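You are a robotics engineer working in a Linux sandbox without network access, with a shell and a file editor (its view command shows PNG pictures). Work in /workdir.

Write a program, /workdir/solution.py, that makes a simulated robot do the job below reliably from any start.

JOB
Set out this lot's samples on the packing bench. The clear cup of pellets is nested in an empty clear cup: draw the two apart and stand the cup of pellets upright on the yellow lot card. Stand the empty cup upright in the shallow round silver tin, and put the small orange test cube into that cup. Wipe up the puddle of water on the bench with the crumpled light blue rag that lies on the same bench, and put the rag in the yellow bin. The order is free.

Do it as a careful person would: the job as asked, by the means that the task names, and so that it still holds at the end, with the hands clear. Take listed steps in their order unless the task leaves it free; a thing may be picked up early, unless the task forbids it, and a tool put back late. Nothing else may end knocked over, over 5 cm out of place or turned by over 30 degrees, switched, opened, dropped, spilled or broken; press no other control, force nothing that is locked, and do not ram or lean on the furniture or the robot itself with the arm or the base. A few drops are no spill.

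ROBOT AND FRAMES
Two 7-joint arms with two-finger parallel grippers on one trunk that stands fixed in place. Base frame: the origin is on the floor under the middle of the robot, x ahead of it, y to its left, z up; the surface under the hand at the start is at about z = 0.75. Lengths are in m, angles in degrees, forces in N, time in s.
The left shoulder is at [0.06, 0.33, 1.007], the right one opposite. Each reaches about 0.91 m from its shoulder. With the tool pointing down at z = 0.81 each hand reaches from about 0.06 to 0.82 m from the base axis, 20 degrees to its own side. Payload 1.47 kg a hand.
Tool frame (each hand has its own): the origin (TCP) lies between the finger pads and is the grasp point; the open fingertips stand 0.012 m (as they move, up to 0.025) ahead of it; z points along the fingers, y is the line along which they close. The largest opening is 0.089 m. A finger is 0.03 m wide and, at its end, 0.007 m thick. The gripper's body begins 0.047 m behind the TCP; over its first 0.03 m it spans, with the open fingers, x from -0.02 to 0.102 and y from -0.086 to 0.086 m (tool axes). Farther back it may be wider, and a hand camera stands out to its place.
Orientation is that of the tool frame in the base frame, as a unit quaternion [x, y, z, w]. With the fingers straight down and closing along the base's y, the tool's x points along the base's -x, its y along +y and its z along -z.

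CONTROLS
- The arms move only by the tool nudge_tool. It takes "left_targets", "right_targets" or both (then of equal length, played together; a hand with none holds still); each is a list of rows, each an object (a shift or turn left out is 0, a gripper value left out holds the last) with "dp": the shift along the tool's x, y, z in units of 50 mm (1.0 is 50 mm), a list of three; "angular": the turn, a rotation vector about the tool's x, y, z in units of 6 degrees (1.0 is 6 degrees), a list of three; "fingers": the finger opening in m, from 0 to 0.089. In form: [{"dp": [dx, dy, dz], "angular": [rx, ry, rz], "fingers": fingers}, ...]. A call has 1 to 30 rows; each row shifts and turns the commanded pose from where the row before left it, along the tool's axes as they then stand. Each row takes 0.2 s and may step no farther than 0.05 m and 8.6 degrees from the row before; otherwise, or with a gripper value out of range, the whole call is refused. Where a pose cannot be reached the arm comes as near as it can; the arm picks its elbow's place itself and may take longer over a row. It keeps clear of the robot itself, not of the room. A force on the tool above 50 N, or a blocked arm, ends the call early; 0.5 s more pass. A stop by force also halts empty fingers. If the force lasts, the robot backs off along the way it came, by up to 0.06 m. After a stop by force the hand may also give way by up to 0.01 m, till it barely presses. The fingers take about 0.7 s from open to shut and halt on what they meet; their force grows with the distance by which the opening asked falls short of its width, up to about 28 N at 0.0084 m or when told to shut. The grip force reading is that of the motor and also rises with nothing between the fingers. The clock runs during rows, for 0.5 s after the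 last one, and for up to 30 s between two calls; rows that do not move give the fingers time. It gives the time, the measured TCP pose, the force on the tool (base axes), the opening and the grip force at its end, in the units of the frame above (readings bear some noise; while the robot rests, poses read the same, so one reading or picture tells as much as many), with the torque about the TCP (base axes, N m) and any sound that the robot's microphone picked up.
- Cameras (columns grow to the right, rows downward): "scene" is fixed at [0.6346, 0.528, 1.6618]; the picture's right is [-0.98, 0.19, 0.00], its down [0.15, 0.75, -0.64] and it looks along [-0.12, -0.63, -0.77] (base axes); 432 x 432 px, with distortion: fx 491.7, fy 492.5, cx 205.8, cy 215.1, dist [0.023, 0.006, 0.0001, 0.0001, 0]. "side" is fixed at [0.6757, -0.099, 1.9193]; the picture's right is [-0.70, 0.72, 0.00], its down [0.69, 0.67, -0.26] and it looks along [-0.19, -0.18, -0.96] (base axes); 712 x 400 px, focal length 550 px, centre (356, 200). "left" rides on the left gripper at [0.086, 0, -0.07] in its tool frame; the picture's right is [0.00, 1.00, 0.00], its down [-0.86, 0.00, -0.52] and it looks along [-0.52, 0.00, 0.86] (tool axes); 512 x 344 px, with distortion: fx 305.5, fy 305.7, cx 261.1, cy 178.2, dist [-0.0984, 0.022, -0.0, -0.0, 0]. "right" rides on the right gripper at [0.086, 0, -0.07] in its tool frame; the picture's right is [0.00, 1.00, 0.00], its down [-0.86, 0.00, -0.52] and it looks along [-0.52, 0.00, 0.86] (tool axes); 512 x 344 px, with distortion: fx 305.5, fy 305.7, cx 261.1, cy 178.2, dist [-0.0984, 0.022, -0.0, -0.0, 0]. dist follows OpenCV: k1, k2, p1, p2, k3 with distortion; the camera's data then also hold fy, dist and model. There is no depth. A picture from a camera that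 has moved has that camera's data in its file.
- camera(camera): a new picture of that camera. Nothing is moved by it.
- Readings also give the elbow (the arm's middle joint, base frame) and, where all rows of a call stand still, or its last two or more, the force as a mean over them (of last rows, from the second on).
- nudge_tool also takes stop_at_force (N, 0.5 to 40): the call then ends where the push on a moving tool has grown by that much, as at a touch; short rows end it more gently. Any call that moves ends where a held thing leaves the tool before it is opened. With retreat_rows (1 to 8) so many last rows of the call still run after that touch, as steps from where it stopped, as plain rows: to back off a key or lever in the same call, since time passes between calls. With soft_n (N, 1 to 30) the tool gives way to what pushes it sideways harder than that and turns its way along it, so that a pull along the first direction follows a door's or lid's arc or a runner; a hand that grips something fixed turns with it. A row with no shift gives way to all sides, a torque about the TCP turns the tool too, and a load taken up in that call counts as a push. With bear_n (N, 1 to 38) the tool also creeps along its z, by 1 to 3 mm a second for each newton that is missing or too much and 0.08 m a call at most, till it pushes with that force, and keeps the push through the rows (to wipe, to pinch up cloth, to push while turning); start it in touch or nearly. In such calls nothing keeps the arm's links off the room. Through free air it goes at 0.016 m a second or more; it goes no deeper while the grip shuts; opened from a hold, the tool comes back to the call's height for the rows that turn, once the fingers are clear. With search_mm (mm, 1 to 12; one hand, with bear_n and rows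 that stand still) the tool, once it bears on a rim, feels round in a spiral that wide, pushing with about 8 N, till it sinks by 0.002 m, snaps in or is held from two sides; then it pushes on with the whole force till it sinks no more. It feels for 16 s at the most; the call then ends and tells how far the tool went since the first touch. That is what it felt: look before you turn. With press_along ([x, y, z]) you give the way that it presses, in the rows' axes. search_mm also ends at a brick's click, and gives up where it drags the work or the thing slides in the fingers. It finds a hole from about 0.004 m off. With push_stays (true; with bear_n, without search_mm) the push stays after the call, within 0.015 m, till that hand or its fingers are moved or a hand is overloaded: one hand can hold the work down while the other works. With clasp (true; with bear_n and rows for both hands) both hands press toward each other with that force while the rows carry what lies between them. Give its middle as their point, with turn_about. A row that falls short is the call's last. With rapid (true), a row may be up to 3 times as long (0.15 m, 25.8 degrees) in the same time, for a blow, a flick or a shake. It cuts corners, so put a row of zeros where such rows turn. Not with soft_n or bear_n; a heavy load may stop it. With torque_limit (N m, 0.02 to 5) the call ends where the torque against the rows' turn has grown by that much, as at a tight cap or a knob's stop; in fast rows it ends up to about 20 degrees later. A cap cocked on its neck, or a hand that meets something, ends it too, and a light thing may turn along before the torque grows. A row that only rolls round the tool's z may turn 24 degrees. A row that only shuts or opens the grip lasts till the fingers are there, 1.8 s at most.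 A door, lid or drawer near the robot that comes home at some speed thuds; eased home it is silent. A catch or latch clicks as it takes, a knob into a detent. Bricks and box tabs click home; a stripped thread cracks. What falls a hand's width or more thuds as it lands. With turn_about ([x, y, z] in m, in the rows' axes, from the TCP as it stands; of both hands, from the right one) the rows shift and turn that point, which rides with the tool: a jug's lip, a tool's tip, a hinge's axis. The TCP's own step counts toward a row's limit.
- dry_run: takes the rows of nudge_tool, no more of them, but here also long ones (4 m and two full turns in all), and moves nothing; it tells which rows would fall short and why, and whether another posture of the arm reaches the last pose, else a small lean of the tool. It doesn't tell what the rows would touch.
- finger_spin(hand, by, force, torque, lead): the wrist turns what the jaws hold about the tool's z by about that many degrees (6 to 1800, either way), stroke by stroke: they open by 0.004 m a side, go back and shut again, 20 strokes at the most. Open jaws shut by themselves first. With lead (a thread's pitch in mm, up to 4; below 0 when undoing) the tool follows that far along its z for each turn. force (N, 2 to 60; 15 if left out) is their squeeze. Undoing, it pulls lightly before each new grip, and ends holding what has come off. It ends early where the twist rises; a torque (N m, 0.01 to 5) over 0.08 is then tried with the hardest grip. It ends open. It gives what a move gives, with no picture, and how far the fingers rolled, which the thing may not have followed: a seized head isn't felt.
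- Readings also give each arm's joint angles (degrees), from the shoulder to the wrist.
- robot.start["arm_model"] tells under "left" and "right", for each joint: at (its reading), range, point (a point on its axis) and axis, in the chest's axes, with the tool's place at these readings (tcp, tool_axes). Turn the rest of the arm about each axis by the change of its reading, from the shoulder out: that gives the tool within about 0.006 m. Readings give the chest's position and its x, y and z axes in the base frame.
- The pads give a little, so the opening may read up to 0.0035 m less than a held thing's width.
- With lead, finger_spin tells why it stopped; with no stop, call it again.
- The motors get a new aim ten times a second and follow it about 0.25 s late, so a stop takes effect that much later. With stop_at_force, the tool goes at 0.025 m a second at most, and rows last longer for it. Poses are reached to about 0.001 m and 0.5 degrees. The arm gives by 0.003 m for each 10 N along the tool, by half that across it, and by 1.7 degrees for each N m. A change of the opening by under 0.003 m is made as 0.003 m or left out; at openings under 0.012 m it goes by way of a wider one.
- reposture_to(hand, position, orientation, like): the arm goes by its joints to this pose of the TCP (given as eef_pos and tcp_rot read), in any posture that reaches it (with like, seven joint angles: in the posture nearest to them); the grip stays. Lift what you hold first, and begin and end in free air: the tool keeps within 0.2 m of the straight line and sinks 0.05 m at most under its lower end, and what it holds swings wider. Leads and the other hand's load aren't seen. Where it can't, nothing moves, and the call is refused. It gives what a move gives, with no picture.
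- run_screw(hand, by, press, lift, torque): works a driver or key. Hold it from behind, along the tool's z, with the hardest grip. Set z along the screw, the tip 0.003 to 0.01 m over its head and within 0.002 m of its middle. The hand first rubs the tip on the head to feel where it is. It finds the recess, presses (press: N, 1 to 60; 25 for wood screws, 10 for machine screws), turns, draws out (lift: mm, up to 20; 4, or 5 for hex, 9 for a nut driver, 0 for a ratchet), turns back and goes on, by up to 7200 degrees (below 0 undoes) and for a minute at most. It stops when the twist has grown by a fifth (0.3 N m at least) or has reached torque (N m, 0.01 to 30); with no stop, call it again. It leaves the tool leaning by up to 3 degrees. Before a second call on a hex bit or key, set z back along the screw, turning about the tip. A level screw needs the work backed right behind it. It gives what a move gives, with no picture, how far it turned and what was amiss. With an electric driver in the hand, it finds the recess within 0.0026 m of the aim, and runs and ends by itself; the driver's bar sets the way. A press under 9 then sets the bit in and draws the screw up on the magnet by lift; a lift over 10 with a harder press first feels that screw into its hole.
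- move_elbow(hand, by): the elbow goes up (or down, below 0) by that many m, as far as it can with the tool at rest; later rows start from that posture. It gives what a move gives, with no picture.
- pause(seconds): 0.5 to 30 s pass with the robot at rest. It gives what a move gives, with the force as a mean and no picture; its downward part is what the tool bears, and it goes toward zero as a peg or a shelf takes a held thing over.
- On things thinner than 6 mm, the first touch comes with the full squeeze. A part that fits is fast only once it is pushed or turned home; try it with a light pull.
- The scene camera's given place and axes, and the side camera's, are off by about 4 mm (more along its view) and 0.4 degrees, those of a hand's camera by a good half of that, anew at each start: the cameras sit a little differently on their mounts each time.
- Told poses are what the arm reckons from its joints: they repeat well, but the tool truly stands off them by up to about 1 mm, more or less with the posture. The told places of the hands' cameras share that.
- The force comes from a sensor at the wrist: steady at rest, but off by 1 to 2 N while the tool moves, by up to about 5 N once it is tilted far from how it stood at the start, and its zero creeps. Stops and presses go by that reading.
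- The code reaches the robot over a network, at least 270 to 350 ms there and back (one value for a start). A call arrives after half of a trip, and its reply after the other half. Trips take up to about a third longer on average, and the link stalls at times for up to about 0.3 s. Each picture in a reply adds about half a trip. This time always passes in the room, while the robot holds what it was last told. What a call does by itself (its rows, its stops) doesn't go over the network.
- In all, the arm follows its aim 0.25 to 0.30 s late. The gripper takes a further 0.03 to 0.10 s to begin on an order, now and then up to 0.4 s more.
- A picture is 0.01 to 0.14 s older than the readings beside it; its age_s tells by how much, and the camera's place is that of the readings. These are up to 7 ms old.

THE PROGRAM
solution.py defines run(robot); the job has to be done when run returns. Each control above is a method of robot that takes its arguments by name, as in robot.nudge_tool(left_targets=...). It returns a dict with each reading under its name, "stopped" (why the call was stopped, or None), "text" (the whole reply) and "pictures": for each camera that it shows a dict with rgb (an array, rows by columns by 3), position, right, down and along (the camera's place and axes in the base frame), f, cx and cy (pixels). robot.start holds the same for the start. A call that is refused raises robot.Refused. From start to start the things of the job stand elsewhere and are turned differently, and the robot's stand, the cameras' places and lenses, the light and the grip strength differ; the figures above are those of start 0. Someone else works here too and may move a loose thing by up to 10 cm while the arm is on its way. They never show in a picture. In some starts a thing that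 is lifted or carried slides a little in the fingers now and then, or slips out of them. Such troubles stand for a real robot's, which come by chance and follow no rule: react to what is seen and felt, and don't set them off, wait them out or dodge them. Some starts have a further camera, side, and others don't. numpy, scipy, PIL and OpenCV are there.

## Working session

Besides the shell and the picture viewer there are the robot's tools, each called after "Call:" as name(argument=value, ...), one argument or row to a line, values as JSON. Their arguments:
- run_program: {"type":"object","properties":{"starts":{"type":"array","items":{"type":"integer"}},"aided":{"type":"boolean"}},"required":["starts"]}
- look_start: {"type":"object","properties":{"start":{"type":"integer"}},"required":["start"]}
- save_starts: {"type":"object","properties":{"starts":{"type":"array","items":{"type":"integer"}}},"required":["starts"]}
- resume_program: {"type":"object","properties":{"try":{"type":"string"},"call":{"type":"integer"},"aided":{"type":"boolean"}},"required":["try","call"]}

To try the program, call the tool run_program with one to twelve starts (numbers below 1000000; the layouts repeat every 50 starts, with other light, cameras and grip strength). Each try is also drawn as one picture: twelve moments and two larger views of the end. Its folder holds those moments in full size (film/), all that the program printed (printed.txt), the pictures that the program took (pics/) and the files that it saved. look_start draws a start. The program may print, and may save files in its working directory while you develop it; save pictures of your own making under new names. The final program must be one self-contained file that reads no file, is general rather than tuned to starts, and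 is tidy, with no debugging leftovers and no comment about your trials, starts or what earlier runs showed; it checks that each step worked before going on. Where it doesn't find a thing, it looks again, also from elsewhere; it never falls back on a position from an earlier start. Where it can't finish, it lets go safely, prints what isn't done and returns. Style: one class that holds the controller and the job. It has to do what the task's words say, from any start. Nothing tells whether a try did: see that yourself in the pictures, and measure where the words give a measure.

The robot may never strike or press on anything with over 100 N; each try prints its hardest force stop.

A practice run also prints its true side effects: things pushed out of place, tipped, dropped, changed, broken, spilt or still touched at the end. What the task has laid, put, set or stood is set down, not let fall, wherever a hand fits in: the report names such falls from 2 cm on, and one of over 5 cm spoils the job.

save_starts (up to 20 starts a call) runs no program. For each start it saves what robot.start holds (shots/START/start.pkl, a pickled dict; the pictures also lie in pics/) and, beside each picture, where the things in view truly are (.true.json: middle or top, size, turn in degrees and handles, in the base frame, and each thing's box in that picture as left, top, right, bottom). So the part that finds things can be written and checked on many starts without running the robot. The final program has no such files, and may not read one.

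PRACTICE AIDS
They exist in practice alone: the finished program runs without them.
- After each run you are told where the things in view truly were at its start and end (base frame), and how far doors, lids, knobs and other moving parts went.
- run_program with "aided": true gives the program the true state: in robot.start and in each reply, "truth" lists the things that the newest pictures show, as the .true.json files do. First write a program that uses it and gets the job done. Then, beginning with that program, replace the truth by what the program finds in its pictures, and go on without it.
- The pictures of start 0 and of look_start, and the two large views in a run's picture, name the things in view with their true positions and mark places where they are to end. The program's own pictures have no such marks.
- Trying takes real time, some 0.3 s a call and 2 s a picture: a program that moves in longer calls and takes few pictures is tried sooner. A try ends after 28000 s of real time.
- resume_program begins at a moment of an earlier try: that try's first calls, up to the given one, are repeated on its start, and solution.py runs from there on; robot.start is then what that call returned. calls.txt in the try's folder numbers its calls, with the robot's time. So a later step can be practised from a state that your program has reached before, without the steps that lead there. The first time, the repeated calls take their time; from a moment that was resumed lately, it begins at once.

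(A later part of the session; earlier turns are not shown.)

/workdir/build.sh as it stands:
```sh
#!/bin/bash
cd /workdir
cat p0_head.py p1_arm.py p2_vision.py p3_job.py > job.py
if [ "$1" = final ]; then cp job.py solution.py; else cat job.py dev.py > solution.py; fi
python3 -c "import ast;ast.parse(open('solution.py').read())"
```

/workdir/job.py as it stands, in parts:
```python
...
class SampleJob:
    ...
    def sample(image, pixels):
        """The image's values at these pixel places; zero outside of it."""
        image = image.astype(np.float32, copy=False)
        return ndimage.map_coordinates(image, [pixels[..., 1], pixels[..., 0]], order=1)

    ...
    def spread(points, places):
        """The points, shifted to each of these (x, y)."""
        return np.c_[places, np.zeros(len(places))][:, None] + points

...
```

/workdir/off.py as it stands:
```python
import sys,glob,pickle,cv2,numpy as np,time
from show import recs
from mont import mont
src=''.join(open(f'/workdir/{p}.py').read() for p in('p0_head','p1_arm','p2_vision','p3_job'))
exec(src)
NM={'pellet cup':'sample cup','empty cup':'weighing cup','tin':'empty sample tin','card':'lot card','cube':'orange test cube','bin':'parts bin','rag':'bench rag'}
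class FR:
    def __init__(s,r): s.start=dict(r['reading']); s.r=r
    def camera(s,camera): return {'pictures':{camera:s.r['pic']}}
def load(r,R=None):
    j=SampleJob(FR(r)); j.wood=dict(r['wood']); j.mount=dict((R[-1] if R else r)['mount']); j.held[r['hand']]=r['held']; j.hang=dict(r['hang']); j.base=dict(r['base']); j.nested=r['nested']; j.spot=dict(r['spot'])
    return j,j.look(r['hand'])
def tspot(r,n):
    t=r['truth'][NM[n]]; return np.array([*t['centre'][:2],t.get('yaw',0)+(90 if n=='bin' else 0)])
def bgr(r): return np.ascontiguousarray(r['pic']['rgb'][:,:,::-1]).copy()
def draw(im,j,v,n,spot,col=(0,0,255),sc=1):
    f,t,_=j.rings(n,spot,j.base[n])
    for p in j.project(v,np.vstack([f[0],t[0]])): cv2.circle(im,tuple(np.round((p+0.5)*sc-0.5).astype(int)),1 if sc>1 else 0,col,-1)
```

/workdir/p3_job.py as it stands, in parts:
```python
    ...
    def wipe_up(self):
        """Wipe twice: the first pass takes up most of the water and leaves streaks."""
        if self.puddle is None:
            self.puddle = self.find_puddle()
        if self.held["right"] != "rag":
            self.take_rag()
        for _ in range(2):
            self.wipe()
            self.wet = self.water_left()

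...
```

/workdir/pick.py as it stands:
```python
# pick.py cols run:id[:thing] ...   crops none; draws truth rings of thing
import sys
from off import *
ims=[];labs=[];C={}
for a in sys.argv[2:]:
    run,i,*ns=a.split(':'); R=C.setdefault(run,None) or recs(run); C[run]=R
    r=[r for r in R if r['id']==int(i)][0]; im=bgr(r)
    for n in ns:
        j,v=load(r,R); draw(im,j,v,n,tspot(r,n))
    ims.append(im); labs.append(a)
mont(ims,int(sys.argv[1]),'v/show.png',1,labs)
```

View /workdir/v/show.png

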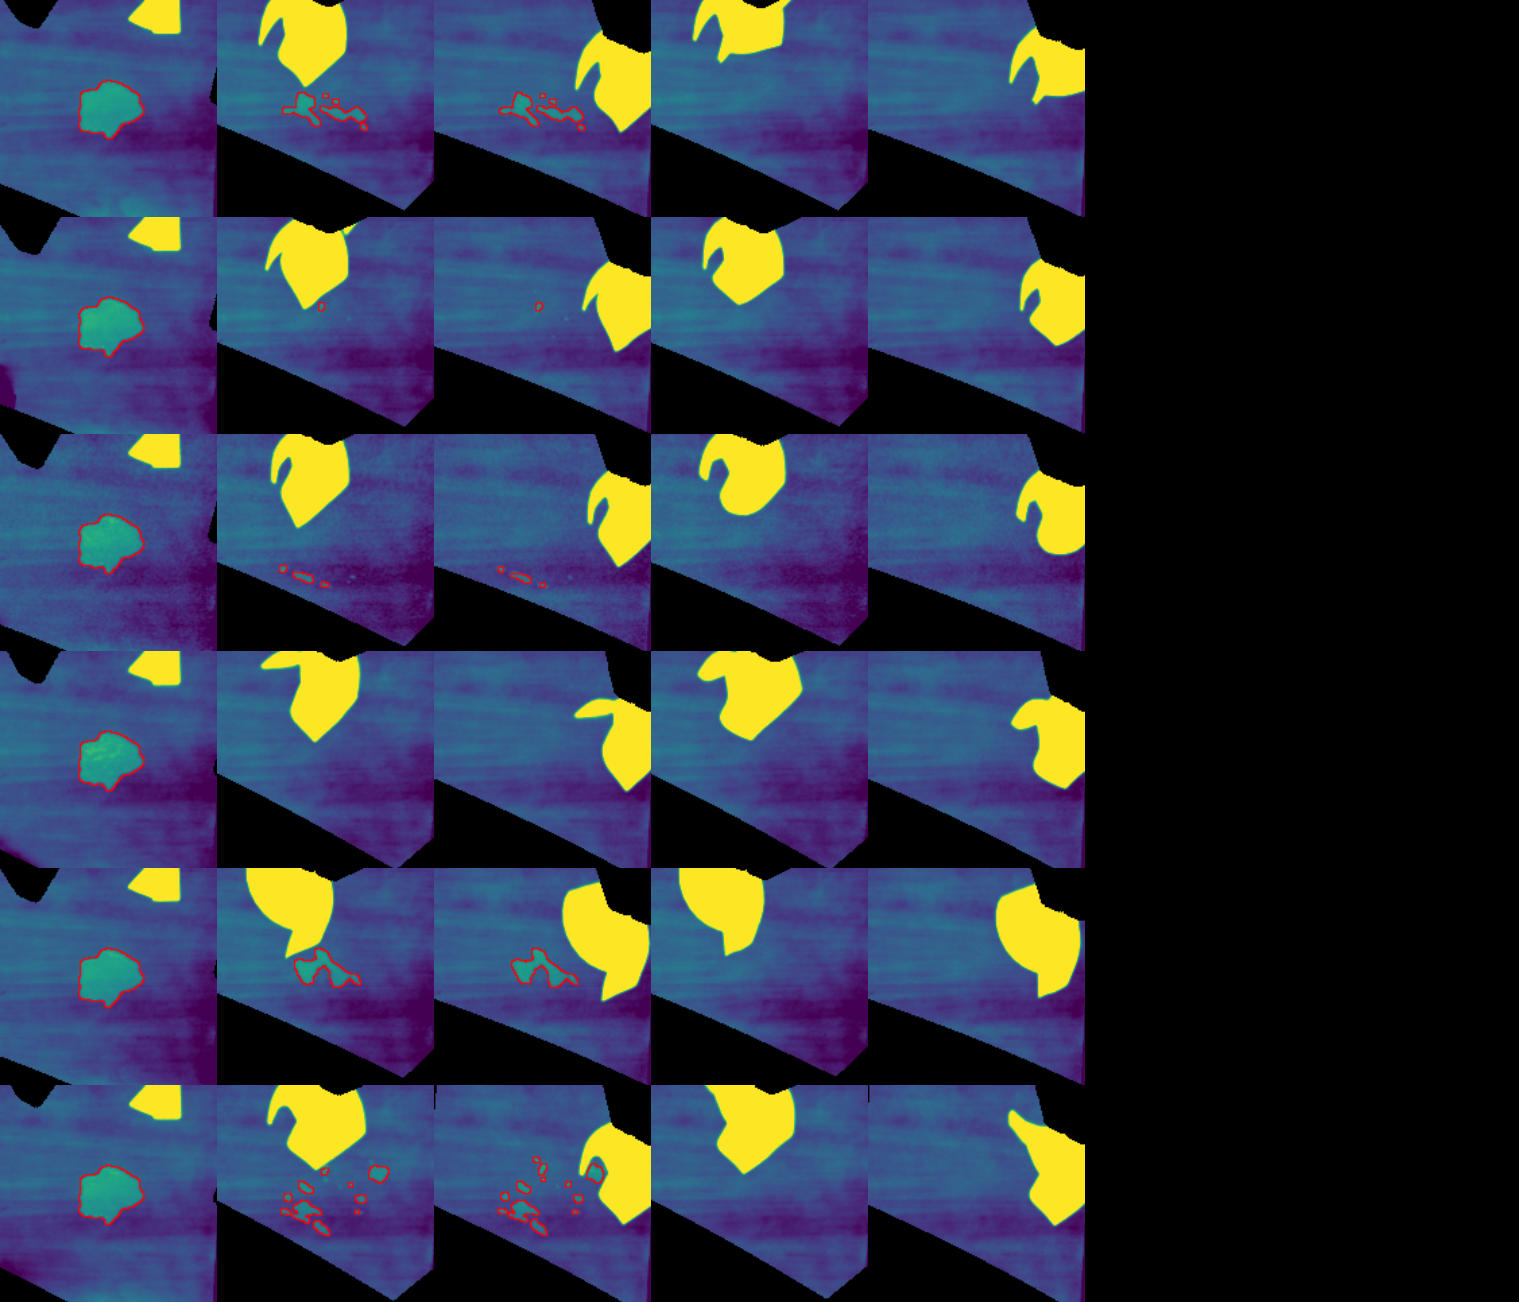

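```bash
cd /workdir && python3 pick.py 3 021_start85:78 021_start85:87 021_start85:154 021_start41:155 021_start42:55 021_start42:90 2>&1 | tail -2
```

```text
(no output)
```

View /workdir/v/show.png

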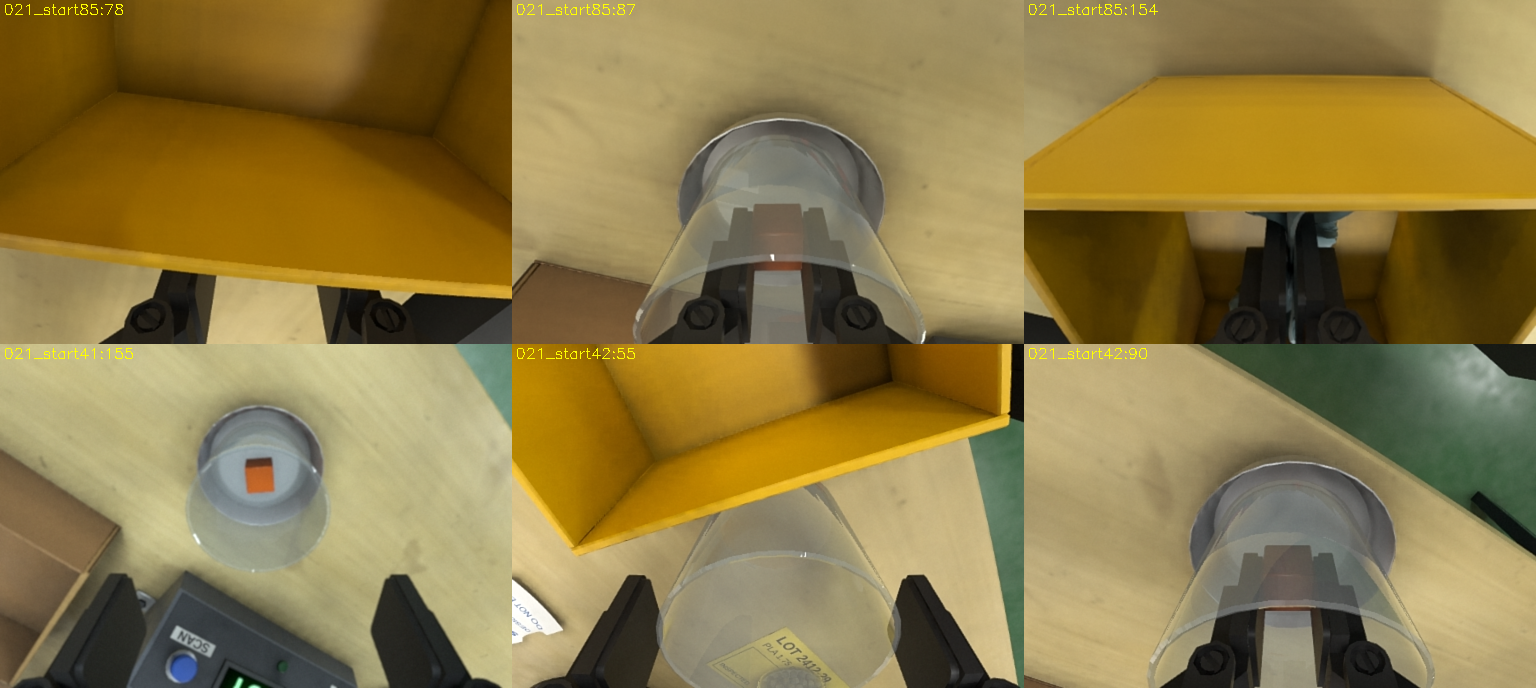

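```bash
cd /workdir && python3 - <<'E'
s=open('p3_job.py').read()
s=s.replace('"""Wipe twice: the first pass takes up most of the water and leaves streaks."""','"""Wipe in two passes, the second also over whatever the first has spread."""')
open('p3_job.py','w').write(s)
E
./build.sh final && cmp job.py solution.py && python3 - <<'E'
import ast,re,random
src=open('/workdir/solution.py').read(); t=ast.parse(src)
names=[n.name for n in ast.walk(t) if isinstance(n,ast.FunctionDef)]+[x.id for n in t.body if isinstance(n,ast.Assign) for x in n.targets]
print('unused:',[n for n in names if len(re.findall(r'\b'+n+r'\b',src))<2])
print('attrs once:',[a for a in set(re.findall(r'self\.(\w+)',src)) if len(re.findall(r'\b'+a+r'\b',src))<2])
print('truth/open:',re.findall(r'truth|open\(|pickle',src))
print(max(map(len,src.splitlines())),len(src.splitlines()))
random.seed(); lay=random.sample(range(50),12); print([50*random.randrange(20,19000)+l for l in lay])
E
grep -n "#" solution.py | grep -v -- "-----"
```

```text
unused: ['__init__']
attrs once: []
truth/open: []
118 928
[135591, 129511, 645216, 788117, 626938, 136678, 484430, 67004, 832025, 688873, 184908, 446332]
23:CELL = 0.002  # side of a cell in a plan view of the bench
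25:# Half sizes in m. A round thing has a radius at its foot and one at its top, a
26:# box has a half length and a half width.
37:FLOOR = 0.004  # thickness of the tin's and the empty cup's bottom
38:WIDE = {"pellet cup": OPEN, "empty cup": OPEN, "cube": 0.04, "rag": 0.065}  # opening that clears a thing
39:HOLD_DEPTH = {"pellet cup": 0.012, "empty cup": 0.022, "cube": 0.009}  # fingertips below the thing's top
40:SQUEEZE = 0.009  # how far the opening asked lies under its width
41:CLOTH = 0.0008  # the least opening of shut fingers with cloth between them
43:# Where each hand looks when it searches the bench.
64:        self.mount = {hand: np.zeros(3) for hand in SIDE}  # camera shifts in the tool frames
65:        self.wood = {}  # the bench's colour in each hand camera
67:        self.taken_at = {}  # the pose at which each hand took what it holds
68:        self.spot = {}  # (x, y, yaw) of each thing as last seen
69:        self.base = dict.fromkeys(SHAPES, BENCH)  # height of each thing's foot
71:        self.hang = {}  # how far a held thing's foot is below the TCP
73:        self.tried = []  # the poses from which the present step has gone at things
74:        self.puddle = None  # plan cells of the water as first seen
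75:        self.wet = []  # patches of it that were left after the last wipe
236:        red = red + 0.25 * (rgb[..., 0] > 246) * (red > 0.08)  # reddish things lose their red first
326:            vivid, washed_out = (red > 0.33) & (blue < -0.15), blue < 0.8 - 1.6 * red  # by glare or a cup's wall
336:        if name == "empty cup":  # the other cup is known by its pellets, and the card may show through it
367:        # The outline runs along the foot of walls that face the camera and the top of the others.
442:        # Glints are small; the rims of other things blend into the bench and would pass for water.
500:        outer = names[-1]  # while the cups are nested, the outer one gives the outline of both
555:        past_edge = np.maximum.accumulate(bare.sum(1) > 10)[:, None]  # before the bench's edge lies the floor
573:        sight = np.linspace((0.086, 0, -0.10), (0, 0, 0.03), 8)  # the camera's line of sight on the way down
705:        # The knuckles flare out 0.05 m behind the fingertips, so that is how deep they go.
758:        for gap in (0.010, 0.002):  # under the shut fingertips; a rag that lies flat needs the lower pinch
837:        # The folds spring back and cling, so the fingers open further as the bin leaves them room.
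917:        for step in steps + steps[:3]:  # the samples are looked over once more at the end
```

Call:
run_program(
  starts=[135591,129511,645216,788117,626938,136678,484430,67004,832025,688873,184908,446332],
)

```text
start 135591: the program ran to its end; ended at 327 s after 162 calls; force stops 0; side effects: none; picture: runs/022_start135591/film.png
truly, at the start (base frame, m): sample cup middle [0.4, -0.08, 0.799], turned -90.0 degrees; lot card middle [0.42, 0.1, 0.75], turned -90.0 degrees; weighing cup middle [0.4, -0.08, 0.79], turned -90.0 degrees; empty sample tin middle [0.392, 0.489, 0.761], turned 121.0 degrees; orange test cube middle [0.335, 0.079, 0.76], turned 18.0 degrees; bench rag middle [0.748, -0.479, 0.759], its own corners [[0.711, -0.428, 0.751], [0.692, -0.504, 0.751], [0.793, -0.516, 0.751], [0.804, -0.476, 0.752]], 33% lying open; parts bin middle [0.431, -0.196, 0.787], turned -4.0 degrees; desiccant sachet middle [0.55, -0.2, 0.753]; desiccant sachet middle [0.55, -0.13, 0.753]; desiccant sachet middle [0.64, -0.2, 0.753]; desiccant sachet middle [0.64, -0.13, 0.753]; bagged spool middle [0.61, 0.04, 0.781], turned -70.0 degrees
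truly, at the end (base frame, m): sample cup middle [0.419, 0.1, 0.796], turned -60.0 degrees; lot card middle [0.42, 0.1, 0.75], turned -90.0 degrees; weighing cup middle [0.39, 0.491, 0.794], turned -1.0 degrees; empty sample tin middle [0.392, 0.489, 0.761], turned 121.0 degrees; orange test cube middle [0.388, 0.492, 0.768], turned 44.0 degrees; bench rag middle [0.435, -0.199, 0.768], its own corners [[0.464, -0.148, 0.773], [0.451, -0.165, 0.754], [0.423, -0.238, 0.754], [0.426, -0.243, 0.789]], 25% lying open; parts bin middle [0.43, -0.196, 0.787], turned -4.0 degrees; desiccant carton middle [0.45, -0.655, 0.842], turned -93.0 degrees; code scanner scan button middle [0.55, 0.54, 0.829], slid to -0.0 (shut 0.0, open 0.005); mailer box middle [0.625, 0.33, 0.783], turned -90.0 degrees
truly, parts that move: code scanner scan button slides from 0 (shut) to 5 (open) mm: -0 at the start, -0 to -0 on the way, -0 at the end; mailer box lid turns from 0 (shut) to 150 (open) degrees: 115 at the start, 110 to 115 on the way, 115 at the end; code scanner power switch turns from 0 (shut) to 50 (open) degrees: 50 at the start, 50 to 50 on the way, 50 at the end; check weigher tare button slides from 0 (shut) to 5 (open) mm: -0 at the start, -0 to -0 on the way, -0 at the end; mailer box lid turns from 0 (shut) to 150 (open) degrees: 110 at the start, 110 to 110 on the way, 110 at the end; mailer box lid turns from 0 (shut) to 150 (open) degrees: 110.3 at the start, 110.3 to 110.3 on the way, 110.3 at the end
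Done: stand the cup of pellets on the card.
Done: stand the empty cup in the tin.
Done: put the cube into the empty cup.
Done: wipe up the puddle.
Done: put the rag in the bin.

start 129511: the program ran to its end; ended at 321 s after 160 calls; force stops 0; side effects: none; picture: runs/022_start129511/film.png
truly, at the start (base frame, m): sample cup middle [0.4, -0.08, 0.799], turned -90.0 degrees; lot card middle [0.329, 0.045, 0.75], turned 82.0 degrees; weighing cup middle [0.4, -0.08, 0.79], turned -90.0 degrees; empty sample tin middle [0.345, 0.217, 0.761], turned -180.0 degrees; orange test cube middle [0.419, 0.223, 0.76], turned 122.0 degrees; bench rag middle [0.748, -0.479, 0.759], its own corners [[0.711, -0.428, 0.751], [0.692, -0.504, 0.751], [0.793, -0.516, 0.751], [0.804, -0.476, 0.752]], 33% lying open; parts bin middle [0.298, -0.246, 0.787], turned -138.0 degrees; bagged spool middle [0.61, 0.04, 0.781], turned -70.0 degrees; desiccant sachet middle [0.55, -0.2, 0.753]; desiccant sachet middle [0.55, -0.13, 0.753]
truly, at the end (base frame, m): sample cup middle [0.329, 0.045, 0.796], turned -76.0 degrees; lot card middle [0.329, 0.045, 0.75], turned 82.0 degrees; weighing cup middle [0.346, 0.217, 0.794], turned -61.0 degrees; empty sample tin middle [0.345, 0.217, 0.761], turned -180.0 degrees; orange test cube middle [0.328, 0.222, 0.768], turned -105.0 degrees; bench rag middle [0.312, -0.244, 0.766], its own corners [[0.31, -0.21, 0.754], [0.281, -0.201, 0.754], [0.293, -0.286, 0.754], [0.353, -0.243, 0.754]], 29% lying open; parts bin middle [0.298, -0.246, 0.787], turned -138.0 degrees; desiccant carton middle [0.45, -0.655, 0.842], turned -93.0 degrees; mailer box middle [0.625, 0.33, 0.783], turned -90.0 degrees
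truly, parts that move: mailer box lid turns from 0 (shut) to 150 (open) degrees: 115 at the start, 110 to 115 on the way, 115 at the end; mailer box tuck flap turns from 90 (shut) to 0 (open) degrees: -0 at the start, -0 to -0 on the way, -0 at the end; mailer box lid turns from 0 (shut) to 150 (open) degrees: 110 at the start, 110 to 110 on the way, 110 at the end; mailer box lid turns from 0 (shut) to 150 (open) degrees: 110.3 at the start, 110.3 to 110.3 on the way, 110.3 at the end
Done: stand the cup of pellets on the card.
Done: stand the empty cup in the tin.
Done: put the cube into the empty cup.
Done: wipe up the puddle.
Done: put the rag in the bin.

start 645216: the program ran to its end; ended at 337 s after 164 calls; force stops 0; side effects: none; picture: runs/022_start645216/film.png
truly, at the start (base frame, m): sample cup middle [0.35, -0.13, 0.799], turned -90.0 degrees; lot card middle [0.342, 0.037, 0.75], turned -72.0 degrees; weighing cup middle [0.35, -0.13, 0.79], turned -90.0 degrees; empty sample tin middle [0.353, 0.295, 0.761], turned 31.0 degrees; orange test cube middle [0.23, 0.164, 0.76], turned -108.0 degrees; bench rag middle [0.698, -0.529, 0.759], its own corners [[0.661, -0.478, 0.751], [0.642, -0.554, 0.751], [0.743, -0.566, 0.751], [0.754, -0.526, 0.752]], 33% lying open; parts bin middle [0.3, -0.296, 0.787], turned -84.0 degrees; bagged spool middle [0.56, -0.01, 0.781], turned -70.0 degrees; desiccant sachet middle [0.5, -0.18, 0.753]; desiccant sachet middle [0.59, -0.18, 0.753]; desiccant sachet middle [0.5, -0.25, 0.753]; mailer box lid middle [0.723, 0.28, 0.918], turned to 115.0 degrees (shut 0.0, open 150.0); mailer box tuck flap middle [0.785, 0.28, 1.037], turned to -0.0 degrees (shut 90.0, open 0.0); mailer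 box middle [0.575, 0.28, 0.783], turned -90.0 degrees; desiccant sachet middle [0.59, -0.25, 0.753]
truly, at the end (base frame, m): sample cup middle [0.343, 0.036, 0.796], turned -75.0 degrees; lot card middle [0.342, 0.037, 0.75], turned -72.0 degrees; weighing cup middle [0.354, 0.294, 0.794], turned -46.0 degrees; empty sample tin middle [0.353, 0.295, 0.761], turned 31.0 degrees; orange test cube middle [0.352, 0.295, 0.768], turned -90.0 degrees; bench rag middle [0.3, -0.289, 0.77], its own corners [[0.338, -0.273, 0.754], [0.345, -0.297, 0.754], [0.27, -0.265, 0.754], [0.266, -0.314, 0.754]], 25% lying open; parts bin middle [0.3, -0.296, 0.787], turned -84.0 degrees; desiccant carton middle [0.4, -0.705, 0.842], turned -93.0 degrees; mailer box middle [0.575, 0.28, 0.783], turned -90.0 degrees; mailer box lid middle [0.723, 0.28, 0.918], turned to 115.0 degrees (shut 0.0, open 150.0); desiccant sachet middle [0.5, -0.25, 0.753]; mailer box tuck flap middle [0.785, 0.28, 1.037], turned to -0.0 degrees (shut 90.0, open 0.0); code scanner power switch middle [0.492, 0.68, 0.828], turned to 50.0 degrees (shut 0.0, open 50.0)
truly, parts that move: mailer box lid turns from 0 (shut) to 150 (open) degrees: 115 at the start, 110 to 115 on the way, 115 at the end; mailer box tuck flap turns from 90 (shut) to 0 (open) degrees: -0 at the start, -0 to -0 on the way, -0 at the end; code scanner power switch turns from 0 (shut) to 50 (open) degrees: 50 at the start, 50 to 50 on the way, 50 at the end; code scanner scan button slides from 0 (shut) to 5 (open) mm: -0 at the start, -0 to -0 on the way, -0 at the end; mailer box lid turns from 0 (shut) to 150 (open) degrees: 110.3 at the start, 110.3 to 110.3 on the way, 110.3 at the end; mailer box lid turns from 0 (shut)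 to 150 (open) degrees: 110 at the start, 110 to 110 on the way, 110 at the end
Done: stand the cup of pellets on the card.
Done: stand the empty cup in the tin.
Done: put the cube into the empty cup.
Done: wipe up the puddle.
Done: put the rag in the bin.

start 788117: the program ran to its end; ended at 314 s after 159 calls; force stops 0; side effects: none; picture: runs/022_start788117/film.png
truly, at the start (base frame, m): sample cup middle [0.4, -0.08, 0.799], turned -90.0 degrees; lot card middle [0.392, 0.316, 0.75], turned -172.0 degrees; weighing cup middle [0.4, -0.08, 0.79], turned -90.0 degrees; empty sample tin middle [0.411, 0.468, 0.761], turned 149.0 degrees; orange test cube middle [0.408, 0.003, 0.76], turned 97.0 degrees; bench rag middle [0.748, -0.479, 0.759], its own corners [[0.711, -0.428, 0.751], [0.692, -0.504, 0.751], [0.793, -0.516, 0.751], [0.804, -0.476, 0.752]], 33% lying open; parts bin middle [0.386, -0.221, 0.787], turned 16.0 degrees; bagged spool middle [0.61, 0.04, 0.781], turned -70.0 degrees; mailer box middle [0.625, 0.33, 0.783], turned -90.0 degrees; mailer box lid middle [0.773, 0.33, 0.918], turned to 115.0 degrees (shut 0.0, open 150.0); desiccant sachet middle [0.55, -0.2, 0.753]; desiccant sachet middle [0.55, -0.13, 0.753]; mailer box tuck flap middle [0.835, 0.33, 1.037], turned to -0.0 degrees (shut 90.0, open 0.0)
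truly, at the end (base frame, m): sample cup middle [0.393, 0.316, 0.796], turned -30.0 degrees; lot card middle [0.392, 0.316, 0.75], turned -172.0 degrees; weighing cup middle [0.412, 0.466, 0.794], turned -15.0 degrees; empty sample tin middle [0.411, 0.468, 0.761], turned 149.0 degrees; orange test cube middle [0.413, 0.466, 0.768], turned 119.0 degrees; bench rag middle [0.389, -0.221, 0.765], its own corners [[0.384, -0.179, 0.754], [0.382, -0.194, 0.754], [0.378, -0.282, 0.754], [0.433, -0.217, 0.754]], 34% lying open; parts bin middle [0.386, -0.221, 0.787], turned 16.0 degrees; desiccant carton middle [0.45, -0.655, 0.842], turned -93.0 degrees; code scanner scan button middle [0.55, 0.54, 0.829], slid to -0.0 (shut 0.0, open 0.005); mailer box middle [0.625, 0.33, 0.783], turned -90.0 degrees
truly, parts that move: mailer box lid turns from 0 (shut) to 150 (open) degrees: 115 at the start, 110 to 115 on the way, 115 at the end; mailer box tuck flap turns from 90 (shut) to 0 (open) degrees: -0 at the start, -0 to -0 on the way, -0 at the end; code scanner scan button slides from 0 (shut) to 5 (open) mm: -0 at the start, -0 to -0 on the way, -0 at the end; code scanner power switch turns from 0 (shut) to 50 (open) degrees: 50 at the start, 50 to 50 on the way, 50 at the end; mailer box lid turns from 0 (shut) to 150 (open) degrees: 110 at the start, 110 to 110 on the way, 110 at the end; mailer box lid turns from 0 (shut) to 150 (open) degrees: 110.3 at the start, 110.3 to 110.3 on the way, 110.3 at the end; mailer box lid turns from 0 (shut) to 150 (open) degrees: 109.8 at the start, 109.8 to 109.8 on the way, 109.8 at the end
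Done: stand the cup of pellets on the card.
Done: stand the empty cup in the tin.
Done: put the cube into the empty cup.
Done: wipe up the puddle.
Done: put the rag in the bin.

start 626938: the program ran to its end; ended at 357 s after 164 calls; force stops 0; side effects: none; picture: runs/022_start626938/film.png
truly, at the start (base frame, m): sample cup middle [0.4, -0.08, 0.799], turned -90.0 degrees; lot card middle [0.31, 0.07, 0.75], turned -23.0 degrees; weighing cup middle [0.4, -0.08, 0.79], turned -90.0 degrees; empty sample tin middle [0.352, 0.276, 0.761], turned 118.0 degrees; orange test cube middle [0.335, 0.179, 0.76], turned 1.0 degrees; bench rag middle [0.748, -0.479, 0.759], its own corners [[0.711, -0.428, 0.751], [0.692, -0.504, 0.751], [0.793, -0.516, 0.751], [0.804, -0.476, 0.752]], 33% lying open; parts bin middle [0.382, -0.232, 0.787], turned -40.0 degrees; bagged spool middle [0.61, 0.04, 0.781], turned -70.0 degrees; mailer box middle [0.625, 0.33, 0.783], turned -90.0 degrees; desiccant sachet middle [0.55, -0.13, 0.753]; mailer box lid middle [0.773, 0.33, 0.918], turned to 115.0 degrees (shut 0.0, open 150.0); desiccant sachet middle [0.64, -0.13, 0.753]; mailer box tuck flap middle [0.835, 0.33, 1.037], turned to -0.0 degrees (shut 90.0, open 0.0); desiccant sachet middle [0.55, -0.2, 0.753]
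truly, at the end (base frame, m): sample cup middle [0.311, 0.07, 0.796], turned -75.0 degrees; lot card middle [0.31, 0.07, 0.75], turned -23.0 degrees; weighing cup middle [0.353, 0.275, 0.794], turned -45.0 degrees; empty sample tin middle [0.352, 0.276, 0.761], turned 118.0 degrees; orange test cube middle [0.352, 0.27, 0.768], turned 67.0 degrees; bench rag middle [0.393, -0.24, 0.769], its own corners [[0.412, -0.227, 0.766], [0.412, -0.204, 0.754], [0.381, -0.254, 0.754], [0.385, -0.295, 0.764]], 33% lying open; parts bin middle [0.382, -0.232, 0.787], turned -40.0 degrees; desiccant carton middle [0.45, -0.655, 0.842], turned -93.0 degrees; code scanner scan button middle [0.55, 0.54, 0.829], slid to -0.0 (shut 0.0, open 0.005); mailer box middle [0.625, 0.33, 0.783], turned -90.0 degrees
truly, parts that move: mailer box lid turns from 0 (shut) to 150 (open) degrees: 115 at the start, 110 to 115 on the way, 115 at the end; mailer box tuck flap turns from 90 (shut) to 0 (open) degrees: -0 at the start, -0 to -0 on the way, -0 at the end; code scanner scan button slides from 0 (shut) to 5 (open) mm: -0 at the start, -0 to -0 on the way, -0 at the end; mailer box lid turns from 0 (shut) to 150 (open) degrees: 110 at the start, 110 to 110 on the way, 110 at the end; mailer box lid turns from 0 (shut) to 150 (open) degrees: 110.3 at the start, 110.3 to 110.3 on the way, 110.3 at the end
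Done: stand the cup of pellets on the card.
Done: stand the empty cup in the tin.
Done: put the cube into the empty cup.
Done: wipe up the puddle.
Done: put the rag in the bin.

start 136678: the program ran to its end; ended at 327 s after 170 calls; force stops 0; side effects: none; picture: runs/022_start136678/film.png
truly, at the start (base frame, m): sample cup middle [0.4, -0.08, 0.799], turned -90.0 degrees; lot card middle [0.391, 0.057, 0.75], turned -109.0 degrees; weighing cup middle [0.4, -0.08, 0.79], turned -90.0 degrees; empty sample tin middle [0.451, 0.31, 0.761], turned 83.0 degrees; orange test cube middle [0.495, 0.196, 0.76], turned -168.0 degrees; bench rag middle [0.748, -0.479, 0.759], its own corners [[0.711, -0.428, 0.751], [0.692, -0.504, 0.751], [0.793, -0.516, 0.751], [0.804, -0.476, 0.752]], 33% lying open; parts bin middle [0.302, -0.248, 0.787], turned 165.0 degrees; bagged spool middle [0.61, 0.04, 0.781], turned -70.0 degrees; desiccant sachet middle [0.55, -0.2, 0.753]; desiccant sachet middle [0.55, -0.13, 0.753]; desiccant sachet middle [0.64, -0.2, 0.753]
truly, at the end (base frame, m): sample cup middle [0.392, 0.057, 0.796], turned -75.0 degrees; lot card middle [0.391, 0.057, 0.75], turned -109.0 degrees; weighing cup middle [0.453, 0.307, 0.794], turned -36.0 degrees; empty sample tin middle [0.451, 0.31, 0.761], turned 83.0 degrees; orange test cube middle [0.453, 0.307, 0.768], turned 105.0 degrees; bench rag middle [0.288, -0.243, 0.771], its own corners [[0.292, -0.199, 0.754], [0.294, -0.211, 0.754], [0.284, -0.266, 0.754], [0.297, -0.269, 0.767]], 25% lying open; parts bin middle [0.303, -0.248, 0.787], turned 165.0 degrees; desiccant carton middle [0.45, -0.655, 0.842], turned -93.0 degrees; code scanner scan button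 middle [0.55, 0.54, 0.829], slid to -0.0 (shut 0.0, open 0.005); mailer box middle [0.625, 0.33, 0.783], turned -90.0 degrees
truly, parts that move: code scanner scan button slides from 0 (shut) to 5 (open) mm: -0 at the start, -0 to -0 on the way, -0 at the end; mailer box lid turns from 0 (shut) to 150 (open) degrees: 115 at the start, 110 to 115 on the way, 115 at the end; code scanner power switch turns from 0 (shut) to 50 (open) degrees: 50 at the start, 50 to 50 on the way, 50 at the end; mailer box lid turns from 0 (shut) to 150 (open) degrees: 110 at the start, 110 to 110 on the way, 110 at the end; mailer box lid turns from 0 (shut) to 150 (open) degrees: 110.3 at the start, 110.3 to 110.3 on the way, 110.3 at the end
Trying again to put the cube into the empty cup (the cube is no longer under the hand).
Done: stand the cup of pellets on the card.
Done: stand the empty cup in the tin.
Done: put the cube into the empty cup.
Done: wipe up the puddle.
Done: put the rag in the bin.

start 484430: the program ran to its end; ended at 357 s after 167 calls; force stops 0; side effects: none; picture: runs/022_start484430/film.png
truly, at the start (base frame, m): sample cup middle [0.4, -0.08, 0.799], turned -90.0 degrees; lot card middle [0.358, 0.043, 0.75], turned 164.0 degrees; weighing cup middle [0.4, -0.08, 0.79], turned -90.0 degrees; empty sample tin middle [0.309, 0.305, 0.761], turned -36.0 degrees; orange test cube middle [0.416, 0.256, 0.76], turned 86.0 degrees; bench rag middle [0.748, -0.479, 0.759], its own corners [[0.711, -0.428, 0.751], [0.692, -0.504, 0.751], [0.793, -0.516, 0.751], [0.804, -0.476, 0.752]], 33% lying open; parts bin middle [0.329, -0.212, 0.787], turned -34.0 degrees; bagged spool middle [0.61, 0.04, 0.781], turned -70.0 degrees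; desiccant sachet middle [0.55, -0.2, 0.753]; desiccant sachet middle [0.55, -0.13, 0.753]; desiccant carton middle [0.45, -0.655, 0.842], turned -93.0 degrees; desiccant sachet middle [0.64, -0.2, 0.753]; mailer box middle [0.625, 0.33, 0.783], turned -90.0 degrees; mailer box lid middle [0.773, 0.33, 0.918], turned to 115.0 degrees (shut 0.0, open 150.0); desiccant sachet middle [0.64, -0.13, 0.753]; mailer box tuck flap middle [0.835, 0.33, 1.037], turned to -0.0 degrees (shut 90.0, open 0.0)
truly, at the end (base frame, m): sample cup middle [0.359, 0.042, 0.796], turned -75.0 degrees; lot card middle [0.358, 0.043, 0.75], turned 164.0 degrees; weighing cup middle [0.31, 0.305, 0.794], turned -45.0 degrees; empty sample tin middle [0.309, 0.305, 0.761], turned -36.0 degrees; orange test cube middle [0.314, 0.309, 0.768], turned -90.0 degrees; bench rag middle [0.333, -0.215, 0.767], its own corners [[0.371, -0.193, 0.754], [0.366, -0.199, 0.754], [0.294, -0.256, 0.754], [0.345, -0.26, 0.771]], 32% lying open; parts bin middle [0.329, -0.212, 0.787], turned -34.0 degrees; desiccant carton middle [0.45, -0.655, 0.842], turned -93.0 degrees; code scanner scan button middle [0.55, 0.54, 0.829], slid to -0.0 (shut 0.0, open 0.005); mailer box middle [0.625, 0.33, 0.783], turned -90.0 degrees
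truly, parts that move: mailer box lid turns from 0 (shut) to 150 (open) degrees: 115 at the start, 110 to 115 on the way, 110 at the end; mailer box tuck flap turns from 90 (shut) to 0 (open) degrees: -0 at the start, -0 to -0 on the way, -0 at the end; code scanner scan button slides from 0 (shut) to 5 (open) mm: -0 at the start, -0 to -0 on the way, -0 at the end
Done: stand the cup of pellets on the card.
Done: stand the empty cup in the tin.
Done: put the cube into the empty cup.
Done: wipe up the puddle.
Done: put the rag in the bin.

start 67004: the program ran to its end; ended at 352 s after 165 calls; force stops 0; side effects: none; picture: runs/022_start67004/film.png
truly, at the start (base frame, m): sample cup middle [0.4, -0.13, 0.799], turned -90.0 degrees; lot card middle [0.339, 0.095, 0.75], turned 33.0 degrees; weighing cup middle [0.4, -0.13, 0.79], turned -90.0 degrees; empty sample tin middle [0.368, 0.285, 0.761], turned -147.0 degrees; orange test cube middle [0.345, -0.007, 0.76], turned 98.0 degrees; bench rag middle [0.748, -0.529, 0.759], its own corners [[0.711, -0.478, 0.751], [0.692, -0.554, 0.751], [0.794, -0.566, 0.751], [0.804, -0.526, 0.752]], 33% lying open; parts bin middle [0.299, -0.277, 0.787], turned -89.0 degrees; desiccant sachet middle [0.55, -0.25, 0.753]; bagged spool middle [0.61, -0.01, 0.781], turned -70.0 degrees; desiccant sachet middle [0.55, -0.18, 0.753]; desiccant sachet middle [0.64, -0.25, 0.753]
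truly, at the end (base frame, m): sample cup middle [0.339, 0.095, 0.796], turned -75.0 degrees; lot card middle [0.339, 0.095, 0.75], turned 33.0 degrees; weighing cup middle [0.37, 0.283, 0.794], turned -46.0 degrees; empty sample tin middle [0.368, 0.285, 0.761], turned -147.0 degrees; orange test cube middle [0.371, 0.284, 0.768], turned 0.0 degrees; bench rag middle [0.304, -0.27, 0.765], its own corners [[0.256, -0.255, 0.771], [0.286, -0.277, 0.757], [0.341, -0.277, 0.754], [0.346, -0.257, 0.775]], 23% lying open; parts bin middle [0.299, -0.277, 0.787], turned -89.0 degrees; desiccant carton middle [0.45, -0.705, 0.842], turned -93.0 degrees; mailer box middle [0.625, 0.28, 0.783], turned -90.0 degrees; desiccant sachet middle [0.55, -0.25, 0.753]
truly, parts that move: mailer box lid turns from 0 (shut) to 150 (open) degrees: 115 at the start, 110 to 115 on the way, 115 at the end; code scanner scan button slides from 0 (shut) to 5 (open) mm: -0 at the start, -0 to -0 on the way, -0 at the end; mailer box lid turns from 0 (shut) to 150 (open) degrees: 110 at the start, 110 to 110 on the way, 110 at the end; mailer box lid turns from 0 (shut) to 150 (open) degrees: 110.3 at the start, 110.3 to 110.3 on the way, 110.3 at the end
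Done: stand the cup of pellets on the card.
Done: stand the empty cup in the tin.
Done: put the cube into the empty cup.
Done: wipe up the puddle.
Done: put the rag in the bin.

start 832025: the program ran to its end; ended at 300 s after 157 calls; force stops 0; side effects: none; picture: runs/022_start832025/film.png
truly, at the start (base frame, m): sample cup middle [0.4, -0.08, 0.799], turned -90.0 degrees; lot card middle [0.372, 0.082, 0.75], turned 143.0 degrees; weighing cup middle [0.4, -0.08, 0.79], turned -90.0 degrees; empty sample tin middle [0.295, 0.246, 0.761], turned -122.0 degrees; orange test cube middle [0.259, 0.083, 0.76], turned 85.0 degrees; bench rag middle [0.748, -0.479, 0.759], its own corners [[0.711, -0.428, 0.751], [0.692, -0.504, 0.751], [0.793, -0.516, 0.751], [0.804, -0.476, 0.752]], 33% lying open; parts bin middle [0.405, -0.211, 0.787], turned -100.0 degrees; bagged spool middle [0.61, 0.04, 0.781], turned -70.0 degrees; desiccant sachet middle [0.55, -0.13, 0.753]; mailer box middle [0.625, 0.33, 0.783], turned -90.0 degrees; mailer box lid middle [0.773, 0.33, 0.918], turned to 115.0 degrees (shut 0.0, open 150.0); desiccant sachet middle [0.64, -0.13, 0.753]; mailer box tuck flap middle [0.835, 0.33, 1.037], turned to -0.0 degrees (shut 90.0, open 0.0); desiccant sachet middle [0.55, -0.2, 0.753]
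truly, at the end (base frame, m): sample cup middle [0.373, 0.082, 0.796], turned -79.0 degrees; lot card middle [0.372, 0.082, 0.75], turned 143.0 degrees; weighing cup middle [0.295, 0.246, 0.794], turned -49.0 degrees; empty sample tin middle [0.295, 0.246, 0.761], turned -122.0 degrees; orange test cube middle [0.298, 0.242, 0.768], turned 91.0 degrees; bench rag middle [0.402, -0.216, 0.764], its own corners [[0.38, -0.178, 0.754], [0.372, -0.205, 0.754], [0.443, -0.219, 0.754], [0.445, -0.172, 0.754]], 40% lying open; parts bin middle [0.405, -0.211, 0.787], turned -100.0 degrees; desiccant carton middle [0.45, -0.655, 0.842], turned -93.0 degrees; mailer box middle [0.625, 0.33, 0.783], turned -90.0 degrees
truly, parts that move: mailer box lid turns from 0 (shut) to 150 (open) degrees: 115 at the start, 110 to 115 on the way, 110 at the end; mailer box tuck flap turns from 90 (shut) to 0 (open) degrees: -0 at the start, -0 to -0 on the way, -0 at the end; code scanner scan button slides from 0 (shut) to 5 (open) mm: -0 at the start, -0 to -0 on the way, -0 at the end; mailer box lid turns from 0 (shut) to 150 (open) degrees: 110 at the start, 110 to 110 on the way, 110 at the end; mailer box lid turns from 0 (shut) to 150 (open) degrees: 110.3 at the start, 110.3 to 110.3 on the way, 110.3 at the end
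Done: stand the cup of pellets on the card.
Done: stand the empty cup in the tin.
Done: put the cube into the empty cup.
Done: wipe up the puddle.
Done: put the rag in the bin.

start 688873: the program ran to its end; ended at 312 s after 161 calls; force stops 0; side effects: none; picture: runs/022_start688873/film.png
truly, at the start (base frame, m): sample cup middle [0.4, -0.08, 0.799], turned -90.0 degrees; lot card middle [0.409, 0.123, 0.75], turned -81.0 degrees; weighing cup middle [0.4, -0.08, 0.79], turned -90.0 degrees; empty sample tin middle [0.346, 0.355, 0.761], turned 32.0 degrees; orange test cube middle [0.274, 0.201, 0.76], turned -75.0 degrees; bench rag middle [0.748, -0.479, 0.759], its own corners [[0.711, -0.428, 0.751], [0.692, -0.504, 0.751], [0.793, -0.516, 0.751], [0.804, -0.476, 0.752]], 33% lying open; parts bin middle [0.335, -0.222, 0.787], turned 58.0 degrees; bagged spool middle [0.61, 0.04, 0.781], turned -70.0 degrees; desiccant sachet middle [0.55, -0.13, 0.753]; desiccant sachet middle [0.55, -0.2, 0.753]; desiccant sachet middle [0.64, -0.13, 0.753]
truly, at the end (base frame, m): sample cup middle [0.41, 0.123, 0.796], turned -60.0 degrees; lot card middle [0.409, 0.123, 0.75], turned -80.0 degrees; weighing cup middle [0.347, 0.356, 0.794], turned -31.0 degrees; empty sample tin middle [0.346, 0.355, 0.761], turned 32.0 degrees; orange test cube middle [0.348, 0.356, 0.768], turned -76.0 degrees; bench rag middle [0.336, -0.231, 0.767], its own corners [[0.301, -0.207, 0.754], [0.306, -0.214, 0.76], [0.36, -0.25, 0.762], [0.375, -0.223, 0.756]], 31% lying open; parts bin middle [0.335, -0.222, 0.787], turned 58.0 degrees; desiccant carton middle [0.45, -0.655, 0.842], turned -93.0 degrees; mailer box middle [0.625, 0.33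, 0.783], turned -90.0 degrees
truly, parts that move: mailer box lid turns from 0 (shut) to 150 (open) degrees: 115 at the start, 110 to 115 on the way, 115 at the end; code scanner scan button slides from 0 (shut) to 5 (open) mm: -0 at the start, -0 to -0 on the way, -0 at the end; code scanner power switch turns from 0 (shut) to 50 (open) degrees: 50 at the start, 50 to 50 on the way, 50 at the end; mailer box lid turns from 0 (shut) to 150 (open) degrees: 110 at the start, 110 to 110 on the way, 110 at the end; mailer box lid turns from 0 (shut) to 150 (open) degrees: 110.3 at the start, 110.3 to 110.3 on the way, 110.3 at the end
Done: stand the cup of pellets on the card.
Done: stand the empty cup in the tin.
Done: put the cube into the empty cup.
Done: wipe up the puddle.
Done: put the rag in the bin.

start 184908: the program ran to its end; ended at 329 s after 163 calls; force stops 0; side effects: none; picture: runs/022_start184908/film.png
truly, at the start (base frame, m): sample cup middle [0.4, -0.08, 0.799], turned -90.0 degrees; lot card middle [0.4, 0.287, 0.75], turned -137.0 degrees; weighing cup middle [0.4, -0.08, 0.79], turned -90.0 degrees; empty sample tin middle [0.418, 0.467, 0.761], turned 67.0 degrees; orange test cube middle [0.28, -0.043, 0.76], turned 161.0 degrees; bench rag middle [0.748, -0.479, 0.759], its own corners [[0.711, -0.428, 0.751], [0.692, -0.504, 0.751], [0.793, -0.516, 0.751], [0.804, -0.476, 0.752]], 33% lying open; parts bin middle [0.355, -0.234, 0.787], turned -55.0 degrees; bagged spool middle [0.61, 0.04, 0.781], turned -70.0 degrees; desiccant sachet middle [0.55, -0.2, 0.753]; desiccant sachet middle [0.55, -0.13, 0.753]; desiccant sachet middle [0.64, -0.2, 0.753]; mailer box lid middle [0.773, 0.33, 0.918],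 turned to 115.0 degrees (shut 0.0, open 150.0); mailer box tuck flap middle [0.835, 0.33, 1.037], turned to -0.0 degrees (shut 90.0, open 0.0); desiccant sachet middle [0.64, -0.13, 0.753]; mailer box middle [0.625, 0.33, 0.783], turned -90.0 degrees
truly, at the end (base frame, m): sample cup middle [0.402, 0.288, 0.796], turned -45.0 degrees; lot card middle [0.4, 0.287, 0.75], turned -137.0 degrees; weighing cup middle [0.418, 0.467, 0.794], turned -15.0 degrees; empty sample tin middle [0.418, 0.467, 0.761], turned 67.0 degrees; orange test cube middle [0.419, 0.468, 0.768], turned -152.0 degrees; bench rag middle [0.351, -0.229, 0.767], its own corners [[0.371, -0.186, 0.754], [0.392, -0.216, 0.754], [0.31, -0.233, 0.754], [0.341, -0.283, 0.754]], 28% lying open; parts bin middle [0.356, -0.235, 0.787], turned -55.0 degrees; desiccant carton middle [0.45, -0.655, 0.842], turned -93.0 degrees; code scanner scan button middle [0.55, 0.54, 0.829], slid to -0.0 (shut 0.0, open 0.005); mailer box middle [0.625, 0.33, 0.783], turned -90.0 degrees
truly, parts that move: mailer box lid turns from 0 (shut) to 150 (open) degrees: 115 at the start, 110 to 115 on the way, 115 at the end; mailer box tuck flap turns from 90 (shut) to 0 (open) degrees: -0 at the start, -0 to -0 on the way, -0 at the end; code scanner scan button slides from 0 (shut) to 5 (open) mm: -0 at the start, -0 to -0 on the way, -0 at the end; code scanner power switch turns from 0 (shut) to 50 (open) degrees: 50 at the start, 50 to 50 on the way, 50 at the end; mailer box lid turns from 0 (shut) to 150 (open) degrees: 110 at the start, 110 to 110 on the way, 110 at the end; mailer box lid turns from 0 (shut) to 150 (open) degrees: 110.3 at the start, 110.3 to 110.3 on the way, 110.3 at the end
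Done: stand the cup of pellets on the card.
Done: stand the empty cup in the tin.
Done: put the cube into the empty cup.
Done: wipe up the puddle.
Done: put the rag in the bin.

start 446332: the program ran to its end; ended at 311 s after 160 calls; force stops 0; side effects: none; picture: runs/022_start446332/film.png
truly, at the start (base frame, m): sample cup middle [0.4, -0.08, 0.799], turned -90.0 degrees; lot card middle [0.42, 0.1, 0.75], turned -90.0 degrees; weighing cup middle [0.4, -0.08, 0.79], turned -90.0 degrees; empty sample tin middle [0.432, 0.292, 0.761], turned 45.0 degrees; orange test cube middle [0.268, 0.093, 0.76], turned -58.0 degrees; bench rag middle [0.748, -0.479, 0.759], its own corners [[0.711, -0.428, 0.751], [0.692, -0.504, 0.751], [0.793, -0.516, 0.751], [0.804, -0.476, 0.752]], 33% lying open; parts bin middle [0.383, -0.226, 0.787], turned 102.0 degrees; desiccant sachet middle [0.55, -0.2, 0.753]; desiccant sachet middle [0.55, -0.13, 0.753]; desiccant sachet middle [0.64, -0.2, 0.753]; desiccant sachet middle [0.64, -0.13, 0.753]
truly, at the end (base frame, m): sample cup middle [0.42, 0.1, 0.796], turned -67.0 degrees; lot card middle [0.42, 0.1, 0.75], turned -90.0 degrees; weighing cup middle [0.434, 0.29, 0.794], turned -49.0 degrees; empty sample tin middle [0.432, 0.292, 0.761], turned 45.0 degrees; orange test cube middle [0.428, 0.29, 0.768], turned -126.0 degrees; bench rag middle [0.389, -0.232, 0.769], its own corners [[0.356, -0.194, 0.754], [0.36, -0.242, 0.754], [0.425, -0.216, 0.754], [0.425, -0.223, 0.78]], 27% lying open; parts bin middle [0.383, -0.227, 0.787], turned 102.0 degrees; desiccant carton middle [0.45, -0.655, 0.842], turned -93.0 degrees; code scanner scan button middle [0.55, 0.54, 0.829],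 slid to -0.0 (shut 0.0, open 0.005); mailer box middle [0.625, 0.33, 0.783], turned -90.0 degrees
truly, parts that move: mailer box lid turns from 0 (shut) to 150 (open) degrees: 115 at the start, 110 to 115 on the way, 115 at the end; mailer box tuck flap turns from 90 (shut) to 0 (open) degrees: -0 at the start, -0 to -0 on the way, -0 at the end; code scanner scan button slides from 0 (shut) to 5 (open) mm: -0 at the start, -0 to -0 on the way, -0 at the end; mailer box lid turns from 0 (shut) to 150 (open) degrees: 110 at the start, 110 to 110 on the way, 110 at the end; mailer box lid turns from 0 (shut) to 150 (open) degrees: 110.3 at the start, 110.3 to 110.3 on the way, 110.3 at the end
Done: stand the cup of pellets on the card.
Done: stand the empty cup in the tin.
Done: put the cube into the empty cup.
Done: wipe up the puddle.
Done: put the rag in the bin.
```

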